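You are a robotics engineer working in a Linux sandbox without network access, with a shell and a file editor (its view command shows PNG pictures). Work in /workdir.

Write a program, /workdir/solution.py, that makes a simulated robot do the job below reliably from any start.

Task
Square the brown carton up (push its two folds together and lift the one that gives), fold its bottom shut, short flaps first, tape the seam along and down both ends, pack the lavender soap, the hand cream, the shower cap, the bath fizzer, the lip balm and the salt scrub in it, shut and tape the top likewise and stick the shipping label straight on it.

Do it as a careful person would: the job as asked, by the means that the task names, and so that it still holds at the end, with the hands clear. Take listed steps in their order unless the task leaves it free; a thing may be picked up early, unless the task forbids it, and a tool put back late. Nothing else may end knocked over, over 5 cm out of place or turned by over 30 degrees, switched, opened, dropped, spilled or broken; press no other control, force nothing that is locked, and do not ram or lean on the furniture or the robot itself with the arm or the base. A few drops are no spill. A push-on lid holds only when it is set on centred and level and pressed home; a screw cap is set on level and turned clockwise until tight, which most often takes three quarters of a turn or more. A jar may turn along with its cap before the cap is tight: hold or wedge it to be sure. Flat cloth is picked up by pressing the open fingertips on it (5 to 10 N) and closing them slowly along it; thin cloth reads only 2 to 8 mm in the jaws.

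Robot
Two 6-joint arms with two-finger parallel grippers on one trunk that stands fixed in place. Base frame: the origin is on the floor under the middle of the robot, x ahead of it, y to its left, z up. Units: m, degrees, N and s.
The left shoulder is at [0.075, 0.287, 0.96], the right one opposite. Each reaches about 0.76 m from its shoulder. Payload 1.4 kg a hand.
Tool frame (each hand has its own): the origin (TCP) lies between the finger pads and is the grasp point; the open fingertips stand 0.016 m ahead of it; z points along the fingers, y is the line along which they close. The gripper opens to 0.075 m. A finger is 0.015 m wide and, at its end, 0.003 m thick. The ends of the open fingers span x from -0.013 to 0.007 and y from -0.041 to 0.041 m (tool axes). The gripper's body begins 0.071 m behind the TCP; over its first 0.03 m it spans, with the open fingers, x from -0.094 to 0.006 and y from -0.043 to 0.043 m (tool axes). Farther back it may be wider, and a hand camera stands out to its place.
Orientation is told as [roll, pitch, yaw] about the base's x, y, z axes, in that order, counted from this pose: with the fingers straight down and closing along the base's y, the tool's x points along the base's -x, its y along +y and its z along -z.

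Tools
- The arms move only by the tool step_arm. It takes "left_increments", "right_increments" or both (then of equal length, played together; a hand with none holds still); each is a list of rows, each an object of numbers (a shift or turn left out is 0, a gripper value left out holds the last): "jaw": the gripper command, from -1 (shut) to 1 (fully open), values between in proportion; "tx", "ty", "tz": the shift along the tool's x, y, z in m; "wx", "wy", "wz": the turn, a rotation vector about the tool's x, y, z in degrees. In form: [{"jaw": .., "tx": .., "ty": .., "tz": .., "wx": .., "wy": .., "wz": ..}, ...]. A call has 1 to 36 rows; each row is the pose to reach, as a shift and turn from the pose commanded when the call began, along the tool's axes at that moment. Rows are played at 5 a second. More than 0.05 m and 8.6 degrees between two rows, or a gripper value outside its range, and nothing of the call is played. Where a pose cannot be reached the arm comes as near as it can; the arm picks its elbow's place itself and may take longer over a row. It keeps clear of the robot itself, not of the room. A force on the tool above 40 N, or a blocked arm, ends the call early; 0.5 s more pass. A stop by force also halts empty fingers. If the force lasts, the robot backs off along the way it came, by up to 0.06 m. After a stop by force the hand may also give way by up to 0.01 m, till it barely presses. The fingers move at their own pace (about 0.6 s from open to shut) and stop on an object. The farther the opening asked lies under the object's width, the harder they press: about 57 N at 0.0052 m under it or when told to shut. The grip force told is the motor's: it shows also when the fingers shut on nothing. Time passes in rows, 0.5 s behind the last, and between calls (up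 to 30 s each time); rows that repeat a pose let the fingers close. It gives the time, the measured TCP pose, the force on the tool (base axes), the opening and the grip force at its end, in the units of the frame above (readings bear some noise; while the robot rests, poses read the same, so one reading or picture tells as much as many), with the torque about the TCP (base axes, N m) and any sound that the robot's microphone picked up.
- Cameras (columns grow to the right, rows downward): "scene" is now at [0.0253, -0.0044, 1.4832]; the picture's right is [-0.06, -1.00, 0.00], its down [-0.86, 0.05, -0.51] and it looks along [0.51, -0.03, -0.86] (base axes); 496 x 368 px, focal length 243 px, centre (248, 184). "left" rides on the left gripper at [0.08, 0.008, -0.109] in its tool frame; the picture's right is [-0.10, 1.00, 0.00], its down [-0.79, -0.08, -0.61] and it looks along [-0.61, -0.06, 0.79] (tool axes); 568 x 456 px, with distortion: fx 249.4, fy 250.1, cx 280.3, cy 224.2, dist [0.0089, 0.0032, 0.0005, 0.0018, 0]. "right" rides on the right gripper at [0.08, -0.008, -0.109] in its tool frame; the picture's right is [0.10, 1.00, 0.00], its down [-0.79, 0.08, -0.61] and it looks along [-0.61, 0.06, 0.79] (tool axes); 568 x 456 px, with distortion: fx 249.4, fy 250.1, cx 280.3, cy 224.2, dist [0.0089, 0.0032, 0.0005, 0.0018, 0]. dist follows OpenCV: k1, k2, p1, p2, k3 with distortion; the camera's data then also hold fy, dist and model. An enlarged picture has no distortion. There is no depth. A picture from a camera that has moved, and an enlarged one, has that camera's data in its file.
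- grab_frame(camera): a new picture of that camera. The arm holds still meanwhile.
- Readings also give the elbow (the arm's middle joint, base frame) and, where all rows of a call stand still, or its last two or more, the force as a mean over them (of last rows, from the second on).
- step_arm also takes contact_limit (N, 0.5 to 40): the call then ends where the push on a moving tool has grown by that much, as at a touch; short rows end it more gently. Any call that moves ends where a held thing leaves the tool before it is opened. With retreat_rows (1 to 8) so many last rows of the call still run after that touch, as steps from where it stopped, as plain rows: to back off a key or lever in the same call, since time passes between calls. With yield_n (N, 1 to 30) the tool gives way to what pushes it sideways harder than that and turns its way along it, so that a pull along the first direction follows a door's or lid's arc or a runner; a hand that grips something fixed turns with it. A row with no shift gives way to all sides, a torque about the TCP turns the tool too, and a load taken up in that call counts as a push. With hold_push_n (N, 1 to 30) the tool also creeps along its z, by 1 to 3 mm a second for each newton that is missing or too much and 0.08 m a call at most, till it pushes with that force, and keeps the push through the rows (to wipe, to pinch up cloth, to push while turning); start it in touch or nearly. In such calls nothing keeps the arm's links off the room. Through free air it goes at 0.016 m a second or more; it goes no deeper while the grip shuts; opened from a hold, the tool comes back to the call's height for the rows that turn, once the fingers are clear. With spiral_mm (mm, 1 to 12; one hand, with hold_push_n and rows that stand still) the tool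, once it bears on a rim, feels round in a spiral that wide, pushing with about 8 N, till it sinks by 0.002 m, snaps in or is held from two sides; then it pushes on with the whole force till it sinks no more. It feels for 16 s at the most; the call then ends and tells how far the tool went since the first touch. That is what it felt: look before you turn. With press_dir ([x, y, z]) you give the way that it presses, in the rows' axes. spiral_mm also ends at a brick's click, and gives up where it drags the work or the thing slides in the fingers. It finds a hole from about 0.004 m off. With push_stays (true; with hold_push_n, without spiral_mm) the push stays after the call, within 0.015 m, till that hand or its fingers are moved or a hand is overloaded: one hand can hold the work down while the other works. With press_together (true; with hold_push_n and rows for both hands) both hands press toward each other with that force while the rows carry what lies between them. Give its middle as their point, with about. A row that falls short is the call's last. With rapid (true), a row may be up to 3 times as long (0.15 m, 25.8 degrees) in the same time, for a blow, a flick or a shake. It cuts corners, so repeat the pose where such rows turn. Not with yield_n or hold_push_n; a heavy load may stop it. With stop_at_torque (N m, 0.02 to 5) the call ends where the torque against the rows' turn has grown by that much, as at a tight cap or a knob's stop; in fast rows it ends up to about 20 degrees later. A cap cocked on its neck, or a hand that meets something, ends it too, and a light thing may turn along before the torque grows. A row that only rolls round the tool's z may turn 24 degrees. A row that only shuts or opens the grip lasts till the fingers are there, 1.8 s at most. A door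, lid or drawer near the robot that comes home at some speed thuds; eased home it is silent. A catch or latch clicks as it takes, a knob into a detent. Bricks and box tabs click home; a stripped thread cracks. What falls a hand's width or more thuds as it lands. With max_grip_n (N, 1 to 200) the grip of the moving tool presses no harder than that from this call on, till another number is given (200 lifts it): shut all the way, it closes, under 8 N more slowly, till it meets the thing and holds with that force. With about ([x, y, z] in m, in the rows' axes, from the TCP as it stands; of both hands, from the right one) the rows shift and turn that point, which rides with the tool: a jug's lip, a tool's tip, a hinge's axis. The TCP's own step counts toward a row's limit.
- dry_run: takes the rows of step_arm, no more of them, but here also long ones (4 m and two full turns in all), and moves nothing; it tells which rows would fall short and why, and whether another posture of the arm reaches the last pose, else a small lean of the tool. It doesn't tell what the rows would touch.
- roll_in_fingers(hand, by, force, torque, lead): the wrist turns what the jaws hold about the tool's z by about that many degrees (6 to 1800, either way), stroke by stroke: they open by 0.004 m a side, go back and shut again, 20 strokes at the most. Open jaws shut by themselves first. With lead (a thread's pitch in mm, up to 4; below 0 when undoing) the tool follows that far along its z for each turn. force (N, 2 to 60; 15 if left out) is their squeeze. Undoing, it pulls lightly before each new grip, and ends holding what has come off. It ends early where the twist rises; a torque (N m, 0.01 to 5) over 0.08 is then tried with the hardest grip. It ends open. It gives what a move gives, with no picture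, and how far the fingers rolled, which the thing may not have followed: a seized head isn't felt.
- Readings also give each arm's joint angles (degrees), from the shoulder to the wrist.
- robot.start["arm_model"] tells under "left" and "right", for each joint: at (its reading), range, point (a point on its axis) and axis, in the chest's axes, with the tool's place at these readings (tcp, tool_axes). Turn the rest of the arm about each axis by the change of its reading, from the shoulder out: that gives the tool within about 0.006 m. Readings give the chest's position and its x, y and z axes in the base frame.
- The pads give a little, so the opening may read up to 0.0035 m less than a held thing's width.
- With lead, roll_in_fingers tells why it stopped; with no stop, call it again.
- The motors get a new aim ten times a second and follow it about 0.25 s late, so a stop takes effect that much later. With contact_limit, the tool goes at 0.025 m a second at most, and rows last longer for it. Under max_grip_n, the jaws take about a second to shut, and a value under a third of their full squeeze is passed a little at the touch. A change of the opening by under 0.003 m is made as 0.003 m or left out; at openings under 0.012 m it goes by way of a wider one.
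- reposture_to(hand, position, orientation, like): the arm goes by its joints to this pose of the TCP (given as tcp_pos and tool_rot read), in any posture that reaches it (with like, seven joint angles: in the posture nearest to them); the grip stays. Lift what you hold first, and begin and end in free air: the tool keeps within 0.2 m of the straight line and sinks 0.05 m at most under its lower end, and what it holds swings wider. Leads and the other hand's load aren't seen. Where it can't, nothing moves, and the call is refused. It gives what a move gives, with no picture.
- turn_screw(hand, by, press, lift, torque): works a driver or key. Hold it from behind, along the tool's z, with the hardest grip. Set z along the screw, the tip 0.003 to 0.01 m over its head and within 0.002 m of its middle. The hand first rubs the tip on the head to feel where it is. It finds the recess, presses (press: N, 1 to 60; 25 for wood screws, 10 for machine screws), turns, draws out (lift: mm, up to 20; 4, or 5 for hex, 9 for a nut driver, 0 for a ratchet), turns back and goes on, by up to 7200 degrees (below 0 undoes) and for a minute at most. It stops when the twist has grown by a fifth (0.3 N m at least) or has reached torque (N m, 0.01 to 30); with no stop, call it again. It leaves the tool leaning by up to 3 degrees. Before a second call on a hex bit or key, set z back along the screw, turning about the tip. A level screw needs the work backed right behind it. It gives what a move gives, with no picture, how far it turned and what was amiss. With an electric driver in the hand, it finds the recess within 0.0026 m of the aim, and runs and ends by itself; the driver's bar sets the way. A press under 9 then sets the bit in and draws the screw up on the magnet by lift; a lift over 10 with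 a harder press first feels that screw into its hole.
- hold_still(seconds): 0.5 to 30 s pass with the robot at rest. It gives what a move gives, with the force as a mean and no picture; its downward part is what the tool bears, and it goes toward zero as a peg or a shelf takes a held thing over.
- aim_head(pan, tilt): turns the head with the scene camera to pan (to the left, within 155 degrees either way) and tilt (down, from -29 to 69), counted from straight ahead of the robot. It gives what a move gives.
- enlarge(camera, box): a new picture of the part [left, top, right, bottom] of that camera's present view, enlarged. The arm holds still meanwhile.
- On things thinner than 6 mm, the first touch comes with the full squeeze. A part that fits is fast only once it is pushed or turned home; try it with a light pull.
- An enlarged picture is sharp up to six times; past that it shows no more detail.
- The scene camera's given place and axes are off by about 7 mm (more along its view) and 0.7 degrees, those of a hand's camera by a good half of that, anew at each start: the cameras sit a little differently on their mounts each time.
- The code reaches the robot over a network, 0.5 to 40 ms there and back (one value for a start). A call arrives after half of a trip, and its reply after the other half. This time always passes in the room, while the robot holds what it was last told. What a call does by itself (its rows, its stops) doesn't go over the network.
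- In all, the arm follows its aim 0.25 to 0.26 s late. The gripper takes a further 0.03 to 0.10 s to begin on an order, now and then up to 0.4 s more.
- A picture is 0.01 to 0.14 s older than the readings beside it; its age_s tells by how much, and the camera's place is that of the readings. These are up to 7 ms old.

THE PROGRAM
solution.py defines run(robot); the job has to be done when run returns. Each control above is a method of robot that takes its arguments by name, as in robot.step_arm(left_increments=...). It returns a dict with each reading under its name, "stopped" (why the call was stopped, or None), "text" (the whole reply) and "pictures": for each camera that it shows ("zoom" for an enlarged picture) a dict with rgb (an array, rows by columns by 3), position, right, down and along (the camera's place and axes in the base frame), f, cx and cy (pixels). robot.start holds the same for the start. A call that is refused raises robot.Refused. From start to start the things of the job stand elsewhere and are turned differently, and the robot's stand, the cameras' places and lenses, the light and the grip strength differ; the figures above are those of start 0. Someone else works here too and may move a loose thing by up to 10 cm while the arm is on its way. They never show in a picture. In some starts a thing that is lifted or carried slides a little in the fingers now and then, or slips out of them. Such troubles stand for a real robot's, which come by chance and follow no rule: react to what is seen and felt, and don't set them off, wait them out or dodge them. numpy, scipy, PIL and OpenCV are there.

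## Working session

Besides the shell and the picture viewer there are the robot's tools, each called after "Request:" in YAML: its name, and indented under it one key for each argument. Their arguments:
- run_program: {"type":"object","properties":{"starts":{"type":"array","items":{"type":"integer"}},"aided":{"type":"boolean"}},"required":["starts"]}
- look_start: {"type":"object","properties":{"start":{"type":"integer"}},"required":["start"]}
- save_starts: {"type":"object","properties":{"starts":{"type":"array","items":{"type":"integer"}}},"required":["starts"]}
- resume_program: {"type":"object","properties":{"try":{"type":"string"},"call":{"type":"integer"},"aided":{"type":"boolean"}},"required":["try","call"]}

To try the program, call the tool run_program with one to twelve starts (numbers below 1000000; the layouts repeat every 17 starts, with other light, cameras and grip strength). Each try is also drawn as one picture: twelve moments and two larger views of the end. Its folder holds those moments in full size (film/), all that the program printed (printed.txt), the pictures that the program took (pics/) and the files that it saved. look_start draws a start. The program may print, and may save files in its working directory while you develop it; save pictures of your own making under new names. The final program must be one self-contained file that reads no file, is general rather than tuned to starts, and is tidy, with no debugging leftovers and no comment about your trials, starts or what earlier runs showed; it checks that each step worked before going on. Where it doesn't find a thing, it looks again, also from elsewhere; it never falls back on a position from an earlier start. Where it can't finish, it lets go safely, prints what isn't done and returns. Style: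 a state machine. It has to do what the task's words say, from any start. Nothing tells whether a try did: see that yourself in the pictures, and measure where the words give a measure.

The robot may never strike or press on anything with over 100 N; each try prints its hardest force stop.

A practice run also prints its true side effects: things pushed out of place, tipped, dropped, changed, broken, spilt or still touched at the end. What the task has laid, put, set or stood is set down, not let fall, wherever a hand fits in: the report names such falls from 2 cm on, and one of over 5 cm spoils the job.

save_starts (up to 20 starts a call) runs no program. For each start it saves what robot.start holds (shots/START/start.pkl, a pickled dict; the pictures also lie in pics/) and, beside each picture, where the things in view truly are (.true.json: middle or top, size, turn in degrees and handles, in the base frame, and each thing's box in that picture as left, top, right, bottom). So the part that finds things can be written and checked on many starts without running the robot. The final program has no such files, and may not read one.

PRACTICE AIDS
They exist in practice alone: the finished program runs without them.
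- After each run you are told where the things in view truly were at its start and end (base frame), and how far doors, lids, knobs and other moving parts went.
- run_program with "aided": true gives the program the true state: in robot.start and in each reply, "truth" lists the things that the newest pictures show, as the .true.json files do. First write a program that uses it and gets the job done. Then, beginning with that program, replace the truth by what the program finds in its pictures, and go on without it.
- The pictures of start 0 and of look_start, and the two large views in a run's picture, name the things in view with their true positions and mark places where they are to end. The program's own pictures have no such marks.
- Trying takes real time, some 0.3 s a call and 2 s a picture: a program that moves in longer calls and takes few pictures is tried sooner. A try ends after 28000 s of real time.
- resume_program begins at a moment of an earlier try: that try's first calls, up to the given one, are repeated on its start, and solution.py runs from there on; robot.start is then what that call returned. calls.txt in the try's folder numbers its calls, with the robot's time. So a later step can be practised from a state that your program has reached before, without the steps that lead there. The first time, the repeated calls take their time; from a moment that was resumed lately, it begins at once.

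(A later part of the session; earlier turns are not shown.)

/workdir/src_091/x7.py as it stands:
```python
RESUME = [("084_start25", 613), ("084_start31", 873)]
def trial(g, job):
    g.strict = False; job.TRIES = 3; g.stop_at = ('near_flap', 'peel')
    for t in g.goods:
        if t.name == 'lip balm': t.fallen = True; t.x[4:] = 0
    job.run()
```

```bash
cd /workdir/src; cat k_tape.py l_flip.py
```

```text
# ------------------------------------------------------------------ taping

LEG = 0.045                # how far the tape goes down each end


def gun_pose(S, x, z, tilt):
    """The left tool with the gun over the seam and its roller at x, z; with no tilt the gun points straight down."""
    return S @ pose([x, 0, z], spin(1, tilt) @ np.column_stack([-Z, -X, Y])) @ TO_TAPE


def taping_poses(S, rim):
    return np.array([gun_pose(S, x, rim + z, tilt) for x, z, tilt in ((-0.145, -LEG, 0), (-0.11, 0.02, 0), (0.13, -LEG, 62), (0.16, -LEG, 33))])


def out_of_reach(carton):
    return ik('left', taping_poses(carton.frame, carton.rim))[1].min() < 7


def room_to_tape(carton):
    """The balls of the left arm as it begins to tape: where they are, and where the robot takes them to be when it keeps its arms apart."""
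    poses, hand = [gun_pose(carton.frame, x, carton.rim + 0.018, 0) for x in (-0.125, -0.075)], hand_balls(0.02)
    (P, r), (read, radii) = swept('left', poses, np.r_[hand, gun_load(TO_TAPE).balls]), swept('left', poses, hand)
    return np.r_[P, read + SHIFT['right'] - SHIFT['left']], np.r_[r, radii]


def closing_place(g, rim):
    """Where the carton is best stood to be folded shut and taped."""
    near, O = V(0.39, 0.02, 32), pose()
    tools = [('left', [T], np.r_[hand_balls(0.02), gun_load(TO_TAPE).balls]) for T in taping_poses(O, rim)]
    tools += [('left', [bar(O, rim, up)], hand_balls(0)) for up in (0, 0.05)]

    def cost(rows):
        return crowding(g, g.carton, flat(*rows.T), FOOT, tools) + (((rows - near) / (0.07, 0.1, 14)) ** 2).sum(1)

    return flat(*cheapest(cost, near, (0.025, 0.035, 5))[0])


class Roller:
    """Leads the gun's roller over the faces of the carton; places are (x, z, tilt) in the carton's frame."""

    def __init__(self, g, slip):
        self.g, self.S, self.slip, self.free = g, g.carton.frame, slip, np.zeros(6)

    def tool(self, place):
        return gun_pose(self.S, *place) @ inv(self.slip)

    def hover(self, *places):
        self.g.forget('left')
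        self.g.bias['left'] = self.free
        self.g.move({'left': [self.tool(p) for p in places]}, v=0.05, w=25)
        self.g.settle('left', near=0.003)
        self.free = self.g.bias['left']
        self.g.show(('hover', places[-1]), F=self.g.carton.frame)  # dev

    def roll(self, places, normal, force, pull=1.0):
        g, n, ahead = self.g, self.S[:3, :3] @ V(normal[0], 0, normal[1]), self.S[:3, :3] @ V(normal[1], 0, -normal[0])
        for p in places:
            g.push['left'], g.drag['left'] = -force * n, pull * ahead
            g.follow({'left': self.tool(p)}, v=0.08, w=25, most=5)
            g.show(np.round(p, 3), F=self.g.carton.frame)  # dev
            if abs(ahead @ g.error('left')) > 0.016:
                self.hover(*[p + off * V(*normal, 0) for off in (0.012, 0.002)])
                if abs(ahead @ g.error('left')) > 0.016:
                    raise Trouble('the roller is caught')

    def feel(self, normal):
        """Takes the place where a face is felt for its true one."""
        n = self.S[:3, :3] @ V(normal[0], 0, normal[1])
        off = n @ self.g.error('left')
        if abs(off) > 0.018:
            raise Trouble('the roller does not meet the carton')
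        self.S, self.g.bias['left'] = shifted(self.S, -off * n), self.free

    def land(self, place, normal, force):
        for share in (0.5, 1, 1):
            self.roll([place], normal, share * force, 0)
        self.feel(normal)

    def step_down(self, *places):
        """Goes over the far corner; while the roller stays on top, the carton ends farther on."""
        free = self.free
        for _ in range(3):
            self.hover(*places)
            if self.g.error('left')[2] > -0.008:
                return
            self.S, self.free = shifted(self.S, 0.007 * self.S[:3, 0]), free
        raise Trouble('the roller is caught')


def bring_gun(g, x, z):
    """Takes the gun to a place off the carton's near end, and tells how it has slid in the fingers on the way.

    If that is much, it is laid down and taken anew."""
    S = g.carton.frame
    options = [[shifted(gun_pose(S, x, z + up, 0), y * S[:3, 1])] for y in (0.05, 0.035, 0.02, 0) for up in (0.02, 0.05)]
    for _ in range(3):
        seat, load = take_gun(g, TO_TAPE, gun_seat), g.load['left']
        T = options[choose(g, 'left', options, hand=np.r_[hand_balls(0.02), load.balls], cost=np.linspace(0, 0.5, 8))][0]
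        above = shifted(T, Z * (TABLE + g.carton.rim + 0.055 - at(T, load.point)[2]))
        for goal in (about(above, SHOULDER['left'], Z, 48), above, T):
            g.travel('left', goal)
        slip, roller = gun_seat(g) @ inv(seat), load.point
        load.point, load.home = at(slip, roller), load.home @ inv(slip)
        log('   slip', mm(load.point - roller))  # dev
        if np.linalg.norm(load.point - roller) < 0.016:
            return slip
        g.put_back('left')
    raise Trouble('the tape gun does not stay put in the fingers')


def tape(g, leg):
    """Lays tape up the near end, along the seam and down the far end, and cuts it; tells whether it has stayed in one piece."""
    rim, near, above, far = g.carton.rim, (-1, 0), (0, 1), (1, 0)
    end, top, low = HALF[0] + CARD + ROLLER, rim + CARD + ROLLER, rim + CARD - leg
    gun = Roller(g, bring_gun(g, -end - 0.022, low))
    gun.hover((-end - 0.018, low, 0))
    g.heard = ''
    gun.land((-end, low, 0), near, 6)
    g.snap(at(gun.S, Z * rim))  # dev
    gun.roll([(-end, z, 0) for z in np.linspace(low, rim - 0.018, 1 + round(leg / 0.018))[1:]], near, 6)
    gun.feel(near)
    gun.roll([(-end, rim - 0.006, 0)], near, 3.5)
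    gun.hover((-end + 0.003, top, 0), (-0.108, top + 0.002, 0), (-0.092, top, 0))
    gun.land((-0.09, top - 0.001, 0), above, 7)
    gun.roll([(-0.076, top, 0)], above, 9, 0)
    g.snap(at(gun.S, Z * rim))  # dev
    step_aside(g)
    gun.roll([(x, top, np.interp(x, (-0.062, 0.02, 0.098), (0, 30, 62))) for x in np.linspace(-0.062, 0.098, 9)], above, 9.5)
    gun.roll([(0.106, top, 62)], above, 3.5)
    gun.step_down((end + 0.003, top - 0.003, 62), (end + 0.004, rim - 0.016, 62))
    gun.land((end, rim - 0.016, 62), far, 7)
    low += 0.008
    gun.roll([(end, z, 62) for z in (*np.linspace(rim - 0.016, low, 1 + round(leg / 0.02))[1:], low)], far, 7)
    g.snap(at(gun.S, Z * rim))  # dev
    whole, g.heard = 'snap' not in g.heard, ''
    for out, tilt, force in ((0.001, 50, 6.5), (0.003, 42, 7), (0.005, 38, 8), (0.007, 34, 9), (0.011, 27, 9)):
        if 'snap' not in g.heard:
            gun.roll([(end + out, low, tilt)], far, force, 0)
    gun.hover((end + 0.035, low, 30), (end + 0.04, rim + 0.05, 35))
    if 'snap' not in g.heard:
        gun.hover((end, rim + 0.09, 15))
    log('   whole', whole)  # dev
    return whole


def tape_holds(g):
    """Whether a strip, redder than the card beside it, runs all along the seam and down both ends."""
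    S, top, end = g.carton.frame, g.carton.rim + CARD, HALF[0] + CARD
    legs = [[(x, 0, top - down) for down in (0.009, 0.017, 0.025)] for x in (-end, end)]
    near = g.close_up(g.carton)
    far = g.look_from('left', at(S, legs[1][1]), S[:3, :3] @ V(-1, 0, -0.7), 0.2)
    for view, line in ((near, [(x, 0, top) for x in np.linspace(-0.095, 0.095, 12)]), (near, legs[0]), (far, legs[1])):
        strip, left, right = (view.colour(at(S, line + y * Y)) for y in (0, 0.052, -0.052))
        red, _, blue = (2 * strip / (left + right)).T
        log('   tape', (blue / red).round(2), red.round(2))  # dev
        if np.sum((blue > 0.75 * red) | (red < 0.6)) > 1:
            return False
    return True


def holding_pose(g, blocks, other, cost):
    """The right tool with its tips on the shut carton, beside the seam."""
    S, rim = g.carton.frame, g.carton.rim
    options = [[tip(at(S, [0.01, -0.058, rim + 0.008]), R)] for R in POSTURES]
    return options[choose(g, 'right', options, [[block(S, (-0.115, -0.08, 0), (0.115, 0.08, rim)), *blocks]], other=other, cost=cost)][0]


def hold_down(g, T):
    g.follow({'right': shifted(T, 0.006 * Z)}, v=0.05)
    g.push['right'] = -24 * Z
    g.follow({'right': [T, T]}, v=0.04)


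def lift_off(g, h, height=0.04):
    g.relax(h)
    g.move({h: shifted(g.aim[h], height * Z)}, v=0.07)


def step_aside(g):
    """The right hand leaves the seam to the roller and holds the carton down beside it."""
    lane = block(g.carton.frame, (-0.3, -GUN_HALF, g.carton.rim + 0.02), (0.4, 0.1, 0.6))
    T = holding_pose(g, [lane], None, (3 - (POSTURES * g.aim['right'][:3, :3]).sum((1, 2))) / 2)
    lift_off(g, 'right', 0.025)
    g.move({'right': shifted(T, 0.025 * Z)}, v=0.1, width={'right': 0})
    hold_down(g, T)




# -------------------------------------------------- turning the carton over

SQUEEZE, OFF = 13, 0.022     # with what force the hands hold it, and from how far they close in


def body_frame(S, pitch):
    """The middle of the walls of a carton with a shut bottom: it stands on its open flaps at pitch 0 and on its end wall at 90."""
    corners = np.array([[x, 0, z] for x in (-HALF[0] - CARD, HALF[0] + CARD) for z in (-WALL / 2 - FLAP, WALL / 2 + CARD)])
    return S @ pose(-Z * (corners @ spin(1, pitch).T)[:, 2].min(), spin(1, pitch))


def body_block(B):
    return block(B, (-0.114, -0.079, -0.126), (0.114, 0.079, 0.054))


def clasps(g, h, start, goal, tilt, steps):
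    """The way of the carton's middle from start to goal, the merit of a hand's best grip for it, and that grip's tool poses.

    Both open fingertips are on a long wall. They grip only where they stand nearly square on it: the left ones do so
    for tipping, and the right ones are a pivot."""
    shares = np.linspace(0, 1, steps)
    way = np.array([shifted(body_frame(blend(start, goal, s), tilt * s), 0.012 * Z * (tilt > 0)) for s in shares])
    leans = (-12, 12) if tilt and h == 'left' else (-30, -22, -12, 12, 22, 35, 50)
    roll, a, b = np.array([(roll, a, b) for roll in range(0, 360, 10) for a in leans for b in leans if a * b > 0]).T[..., None]
    R = spin(1, roll) @ axes(-SIDE[h] * Y, x=Z) @ spin(1, a + (b - a) * shares)
    T = way @ pose(V(0 if tilt else -0.045, SIDE[h] * (HALF[1] + CARD), -0.005) - R @ TIP - 0.007 * np.sign(a)[..., None] * R[..., 0], R)
    ends = T[:, [0, -1]].copy()
    ends[..., :3, 3] += SIDE[h] * OFF * way[[0, -1], :3, 1]
    cost = np.abs(np.diff(ik(h, T)[0], axis=1)).max((1, 2)) * steps / 1000 + np.abs(T[:, 0, 2, 1]) * (tilt == 0) / 2
    merit = merits(g, h, np.concatenate([T, ends], 1), [[body_block(B)] for B in (*way, way[0], way[-1])], 0.05, cost=cost)
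    log('   clasp', h, brief(spot_of(goal)), tilt, merit.max().round(2), *[round(v[merit.argmax()] * k) for v, k in zip(g.spared, (1, 1000))]) if steps > 3 else 0  # dev
    return way, merit.max(), T[merit.argmax()]


def tipping_place(g):
    """Where the hands can best tip the carton onto its end wall."""
    rows = np.array([(x, y, yaw) for x in (0.36, 0.39, 0.42, 0.45) for y in (-0.02, 0.015, 0.05, 0.085, 0.12) for yaw in (2, 11)])
    body = Solid((-0.13, -0.08, 0), (0.115, 0.08, 0.075), step=0.025).points
    costs = crowding(g, g.carton, flat(*rows.T), body, []) + (((rows - (0.41, 0.02, 11)) / (0.15, 0.25, 40)) ** 2).sum(1)
    return max(((min(clasps(g, h, flat(*rows[k]), flat(*rows[k]), 90, 3)[1] for h in HANDS) - costs[k], k, flat(*rows[k])) for k in np.argsort(costs)[:12]))[2]


def turn_right(g, deg):
    """Turns the standing carton where it is: each hand's tips push on one long wall, near opposite ends."""
    ways, paths = [body_frame(g.carton.frame @ flat(0, 0, -deg * s, 0), 0) for s in (0, 0, 0.25, 0.5, 0.75, 1, 1)], {}
    for h in HANDS:
        points = [at(B, SIDE[h] * V(0.075, HALF[1] + CARD + off, 0) - 0.015 * Z) for B, off in zip(ways, (OFF, *[0.003] * 5, OFF))]
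        paths[h] = trace(g, h, points, [[body_block(B)] for B in ways])
        g.travel(h, paths[h][0], width=0)
    g.confirm(g.carton)
    g.settle(*HANDS, near=0.002)
    g.carton.expect(frame=ways[-1])
    g.move({h: P[1:] for h, P in paths.items()}, v=0.03)
    g.snap(ways[-1][:3, 3], 2)  # dev


def carry(g, goal, tilt):
    """Both hands take the standing carton by its long walls, and slide it to the goal or tip it onto its far end wall there."""
    grips = {}
    for h in HANDS:
        way, _, grips[h] = clasps(g, h, g.carton.frame, goal, tilt, 10 if tilt else 4)
        if tilt:
            grips[h] = [shifted(grips[h][0], -0.012 * Z), *grips[h], shifted(grips[h][-1], -0.012 * Z)]
    way = [way[0], *way, way[-1]] if tilt else way

    def press(k, off, force, v):
        for h in HANDS:
            g.push[h] = -SIDE[h] * force * way[k][:3, 1]
        g.move({h: shifted(grips[h][k], way[k][:3, 1] * SIDE[h] * off) for h in HANDS}, v=v, w=15)
        g.show(k, F=way[k])  # dev
        return (g.force('right') - g.force('left')) @ way[k][:3, 1] / 2

    for h in HANDS:
        g.travel(h, shifted(grips[h][0], way[0][:3, 1] * SIDE[h] * OFF), width=0.05)
    g.confirm(g.carton)
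    g.carton.expect(g.carton.way + (tilt > 0), goal)
    g.follow({h: [shifted(grips[h][0], way[0][:3, 1] * SIDE[h] * off) for off in (0.013, 0.005)] for h in HANDS}, v=0.05)
    depth = next((d for d in (0, 0.004, 0.008, 0.012) if press(0, -d, SQUEEZE, 0.025) > 0.75 * SQUEEZE), None)
    held = depth is not None
    for k in range(1, len(way)):
        held = held and press(k, -depth, SQUEEZE, 0.05) > 0.4 * SQUEEZE
        if k in (1, 6): g.snap(way[k][:3, 3], 2)  # dev
    g.relax(*HANDS)
    g.move({h: shifted(g.aim[h], way[-1][:3, 1] * SIDE[h] * OFF) for h in HANDS}, v=0.04)
    if not held:
        raise Trouble('the carton has slipped from between the hands')
```

```bash
cd /workdir/src; cat m_pack.py n_label.py; cat x7.py
```

```text
# ----------------------------------------------------------------- packing

PAD = V(0, 0, 0.008)


def distance_to_goods(F, goods):
    """For level frames F of the carton: how far it is from the nearest of the goods."""
    return clearance(placed(F, FOOT), np.zeros(len(FOOT)), [b for good in goods for b in good.blocks()])


def hemmed_in(g, good):
    """Whether a good lies so close to the carton that the hand has no room beside it."""
    return not good.lost and not g.in_carton(good) and distance_to_goods(g.carton.frame[None], [good])[0] < 0.04


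def packing_place(g):
    """Where the right hand can best reach into the upright carton."""
    near, O, goods = V(0.37, 0, 30), pose(), [good for good in g.goods if not good.lost]
    tools = [('right', [tip([0.02, -0.028, z], leaning(-10, pitch))], hand_balls(0)) for z, pitch in ((0.06, 5), (0.06, 5), (0.15, 12))]
    tools += [('left', [tip([0.11, 0.02, RIM + FLAP + 0.02], leaning(-30))], hand_balls(0))]

    def cost(rows):
        F = flat(*rows.T)
        return crowding(g, g.carton, F, FOOT, tools, 0.025, 0.03) + 8 * lack(distance_to_goods(F, goods), 0.06) + (((rows - near) / (0.2, 0.2, 50)) ** 2).sum(1)

    return flat(*cheapest(cost, near, (0.035, 0.035, 10))[0])


def way_in(g, P, good, slot, low):
    """Tool poses from over the upright carton to a low height above the pose P inside it."""
    S = g.carton.frame
    walls = [block(S @ flat(0, 0, 90 * k, 0), (HALF[k % 2], -0.09 - 0.03 * (k % 2), 0), (HALF[k % 2] + 0.02, 0.09 + 0.03 * (k % 2), RIM + FLAP)) for k in range(4)]
    ups, shares = np.linspace(RIM + FLAP + 0.012 - slot[2], low + 0.012, 4), (1, 0.6, 0.2, 0)
    keys = [(more, back) for more in range(0, 41, 5) for back in (-0.02, 0, 0.02, 0.04)]
    options = [[shifted(about(P, P[:3, 3], S[:3, 1], -more * s), S[:3, :3] @ V(-back * s, -slot[1] / 2, up)) for up, s in zip(ups, shares)]
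               for more, back in keys]
    hand = np.r_[hand_balls(good.size[1]), g.load['right'].balls]
    best = choose(g, 'right', options, [walls], hand=hand, cost=V(*[more / 200 + abs(back) for more, back in keys]))
    log('   way', keys[best], ik('right', np.array(options[best] + [P]))[1].round())  # dev
    return options[best] + [shifted(P, low * Z)]


def good_grasp(good, way, lean, pitch):
    """The tool on a good, in its frame. With an awkward pitch it takes the far end."""
    end, depth = good.size[0] / 2 - 0.012, np.clip(good.size[2] - 0.015, 0.01, 0.014)
    ahead = min(good.ahead, end) if pitch in good.handy else end
    return pose(spin(2, way) @ V(ahead, 0, good.size[2] / 2 - depth), spin(2, way) @ leaning(lean, pitch)) @ pose(-PAD)


def pick(g, good):
    """The right hand takes a good; gives the pitch with which it holds it."""
    def path(way, lean, pitch):
        T = good.frame @ good_grasp(good, way, lean, pitch)
        rise = Z if pitch in good.handy and abs(lean) < 20 else unit(Z - T[:3, 2])
        return [shifted(T, up * rise) for up in (0.06, 0.028, 0)]

    keys = [(360 * k / good.ways, lean, pitch) for k in range(good.ways) for lean in range(-32, 33, 8) for pitch in good.pitches]
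    options, opening = [path(*key) for key in keys], min(0.075, good.size[1] + 0.022)
    cost = V(*[min((lean / 25) ** 2, abs(lean) / 30) + good.pitches[pitch] for _, lean, pitch in keys])
    best = choose(g, 'right', options, hand=np.r_[hand_balls(opening, 1), hand_balls(good.size[1], 1)], cost=cost, but=good, most=2000)
    log(good.name, keys[best])  # dev
    g.travel('right', options[best][0], width=opening)
    g.confirm(good, 'right', 0.02)
    (above, near, T), pitch = path(*keys[best]), keys[best][2]
    g.follow({'right': near}, v=0.08)
    g.follow({'right': T}, v=0.06, contact_limit=18)
    g.settle('right', near=0.002)
    g.grip('right', 0, rows=7, force=good.squeeze)
    g.show('grip', ['right'], F=good.frame); log('   squeeze', g.last.get('right_finger_force'))  # dev
    if abs(g.width('right') - good.size[1]) > 0.008:
        raise Trouble(f'the {good.name} is not between the fingers')
    g.take('right', good, Load(np.c_[at(inv(good_grasp(good, 0, 0, pitch)), good.corners), np.full(8, 0.005)], 0.06), T)
    g.move({'right': above}, v=0.08)
    return pitch


def set_aside(g, good, pitch):
    """Sets a good that could only be taken awkwardly down on the table, where the hand has room for a better grip."""
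    near, middle = V(0.42, -0.25, 0), pose(good.size[2] / 2 * Z)
    tools = [('right', [middle @ good_grasp(good, 0, 0, p)], hand_balls(0.07, skip=2)) for p in (pitch, good.pitch)]

    def cost(rows):
        return crowding(g, good, flat(*rows.T), at(middle, good.corners), tools, 0.025) + (((rows - near) / (0.2, 0.2, 90)) ** 2).sum(1)

    good.lay(cheapest(cost, near, (0.06, 0.06, 25))[0])
    log('   aside', brief(good.x), cost(good.x[None, :3]))  # dev
    g.load['right'].home = flat(*good.x[:3]) @ tools[0][1][0]
    g.put_back('right')


def pack(g, good):
    """The right hand takes a good and sets it down in the carton; its last slot serves where something stands high in there."""
    pitch = pick(g, good)
    if pitch not in good.handy:
        return set_aside(g, good, pitch)
    held, slot = inv(good_grasp(good, 0, 0, pitch)), good.slots[-1 if g.heap > 0.06 else 0]
    g.look(g.carton)
    S, R = g.carton.frame, leaning(10 * np.sign(slot[1]), good.pitch)
    spot = slot - R @ held[:3, 3]
    spot[2] = slot[2] + FLOOR - (at(held, good.corners) @ R.T)[:, 2].min()
    P, low = S @ pose(spot, R), max(0.028, g.heap + 0.006 - slot[2])
    way = way_in(g, P, good, slot, low)
    g.travel('right', way[0])
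    g.confirm(g.carton)
    g.follow({'right': way[:-1]}, v=0.1)
    g.follow({'right': way[-1]}, v=0.06)
    g.settle('right')
    g.show('over', ['right'], F=S)  # dev
    if not g.touch('right', (0.016 - low) * Z, 9, 0.007):
        g.touch('right', -(0.015 + slot[2]) * Z, 4, 0.005)
    g.show('down', ['right'], F=S); g.snap(at(S, Z * .1)); log('   above slot', mm(g.tcp('right')[2, 3] - P[2, 3]))  # dev
    g.load['right'] = EMPTY
    g.stow(good, g.tcp('right')[2, 3] - P[2, 3] + slot[2] + good.size[2])
    g.grip('right', good.size[1] + 0.007)
    g.move({'right': [shifted(g.aim['right'], 0.025 * Z)] + way[-1 - (low > 0.05):0:-1]}, v=0.08)
    g.move({'right': way[0]})


# --------------------------------------------------------------- labelling

LABEL = V(0.057, 0.038)    # half its length and width; its frame has x from the free end to the end on the feeder
BITE = 0.016               # how much of it the fingers hold
ON_FEEDER, ON_CARTON = pose(0.076 * Z), pose([0, 0.034, RIM + CARD])


def find_label(g, F, reach):
    """The frame of the label where it lies level within a reach of the frame F, or None."""
    shape, view = Shape([Solid((*-LABEL, 0), (*LABEL, 0.001), step=0.004).above(0.0005)], 0.07), g.eyes.head(F[:3, 3], 0.12)
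    x = shape.search([view], np.r_[spot_of(F), F[2, 3] - TABLE], reach, [0.002], tries=6)
    L, rim = shape.frames(x[None])[0, 0], shape.solids[0].points
    inside, outside = (view.colour(at(L, rim * size)).min(1) for size in (0.88, 1.15))
    log('   label', brief(np.r_[x[:3], 1000 * x[3]]), 'near', brief(spot_of(F)), V(*shape.rate([view], x)[1:]).round(2), np.percentile(inside / outside, 35).round(2), truths({t['name']: t for t in g.fresh}).get('label feeder'))  # dev
    return L if shape.rate([view], x)[1] > 0.5 and np.percentile(inside / outside, 35) > 1.3 else None


def label_grip(g):
    """Axes for the left tool, in the label's frame, with one finger over it and one under it, that suit the feeder and the carton."""
    keys = [(pitch, swing) for pitch in (36, 42) for swing in range(0, 33, 4)]
    grips = [axes([cos(pitch), 0, -sin(pitch)], y=Z) @ spin(1, -swing) for pitch, swing in keys]
    best = choose(g, 'left', [peeling_way(g, R) + [shifted(T, 0.015 * Z) for T in laying_way(g, R)] for R in grips], width=0.028,
                  cost=V(*[(pitch - 36) / 60 + swing / 250 for pitch, swing in keys]), but=g.feeder)
    log('   label grip', keys[best])  # dev
    return grips[best]


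def peeling_way(g, R):
    """To the label's free end, up with it till it lies along the fingers, and away."""
    steps = (-0.04, -0.002), (0, -0.002), (0.003, 0.011), (-0.005, 0.014), (-0.02, 0.03), (-0.05, 0.06), (-0.08, 0.1)
    return [g.feeder.frame @ ON_FEEDER @ tip([BITE - LABEL[0] + x, 0, z], R) for x, z in steps]


def peel_label(g, R):
    """Pinches the label's free end and draws it off the feeder."""
    g.travel('left', peeling_way(g, R)[0], width=0.028)
    g.confirm(g.feeder, 'left', 0.015)
    way = peeling_way(g, R)
    g.settle('left')
    g.follow({'left': [blend(way[0], way[1], 0.6), way[1]]}, v=0.05)
    g.show('at label', ['left'], F=g.feeder.frame)  # dev
    g.move({'left': way[2]}, v=0.03)
    g.show('raised', ['left'], F=g.feeder.frame); g.snap(tip_of(way[1]), 4)  # dev
    g.grip('left', 0, rows=5)
    g.show('label', ['left'], F=g.feeder.frame); g.snap(tip_of(way[1]), 4)  # dev
    hanging = [TIP + V(reach * cos(40), side, -reach * sin(40)) @ R for reach in (0.05, 0.09) for side in (-0.028, 0.028)]
    g.load['left'], g.feeder.shape = Load(np.c_[hanging, np.full(4, 0.01)]), BARE_FEEDER
    g.move({'left': way[3:]}, v=0.05)
    g.snap(tip_of(way[-1]), 3)  # dev


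def laying_way(g, R):
    """Down to where the label's far end meets the carton, round that end till it lies, and away."""
    free = 2 * LABEL[0] - BITE + 0.002
    steps = [(LABEL[0] - np.sqrt(free ** 2 - min(z, 0.068) ** 2), z) for z in (0.108, 0.088, 0.068, 0.05, 0.03, 0.015, 0.009)]
    return [g.carton.frame @ ON_CARTON @ tip([x, 0, z], R) for x, z in steps + [(-0.07, 0.011), (-0.095, 0.05)]]


def lay_label(g, R):
    """Sets the label's far end on the carton beside the seam, lays the rest down from there, and draws the fingers off."""
    way = laying_way(g, R)
    P = g.carton.frame @ ON_CARTON  # dev
    g.travel('left', way[0])
    g.still_there(g.carton)
    g.follow({'left': way[1:3]}, v=0.05)
    g.settle('left')
    g.snap(P[:3, 3], 3)  # dev
    g.follow({'left': way[3:7]}, v=0.04)
    g.show('laid', ['left'], F=P); g.snap(P[:3, 3], 3)  # dev
    g.load['left'] = EMPTY
    g.grip('left', 0.008)
    g.move({'left': way[7:]}, v=0.04)
    g.snap(P[:3, 3], 3)  # dev


def rub_label(g, L):
    """While the right hand holds the carton, two fingertips of the left one wipe the label L down, from its far end."""
    P, paths = flat(*spot_of(L), TABLE + RIM + CARD), {}
    options = [[P @ tip([x, 0, 0], spin(2, way) @ leaning(0, pitch)) for x in (0.045, 0.015, -0.015, -0.05)] for way in (0, -20, -40) for pitch in (20, 30, 40)]
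    for width in (0.016, 0.05):
        paths[width] = options[choose(g, 'left', options, width=width, cost=np.repeat([0, 0.1, 0.3], 3))]
    T = holding_pose(g, [], swept('left', paths[0.016] + paths[0.05], hand_balls(0.05)), 1 + POSTURES[:, 2, 2])
    g.travel('right', shifted(T, 0.03 * Z), width=0)
    g.still_there(g.carton)
    hold_down(g, T)
    for width, path in paths.items():
        g.travel('left', shifted(path[0], 0.025 * Z), width=width)
        g.follow({'left': shifted(path[0], 0.006 * Z)}, v=0.05)
        g.push['left'] = -7 * Z
        g.follow({'left': path[:1] + path}, v=0.04, most=4)
        g.show('rubbed', F=P)  # dev
        lift_off(g, 'left', 0.03)
    lift_off(g, 'right')


RESUME = [("091_start40", 305), ("091_start38", 299), ("091_start49", 68), ("091_start37", 717), ("089_start17", 357), ("089_start23", 290)]
def trial(g, job):
    g.strict = False; job.TRIES = 3; g.stop_at = ('tip_over', 'peel', 'ready_gun') if g.n < 100 else ('tip_over', 'peel')
    job.run()
```

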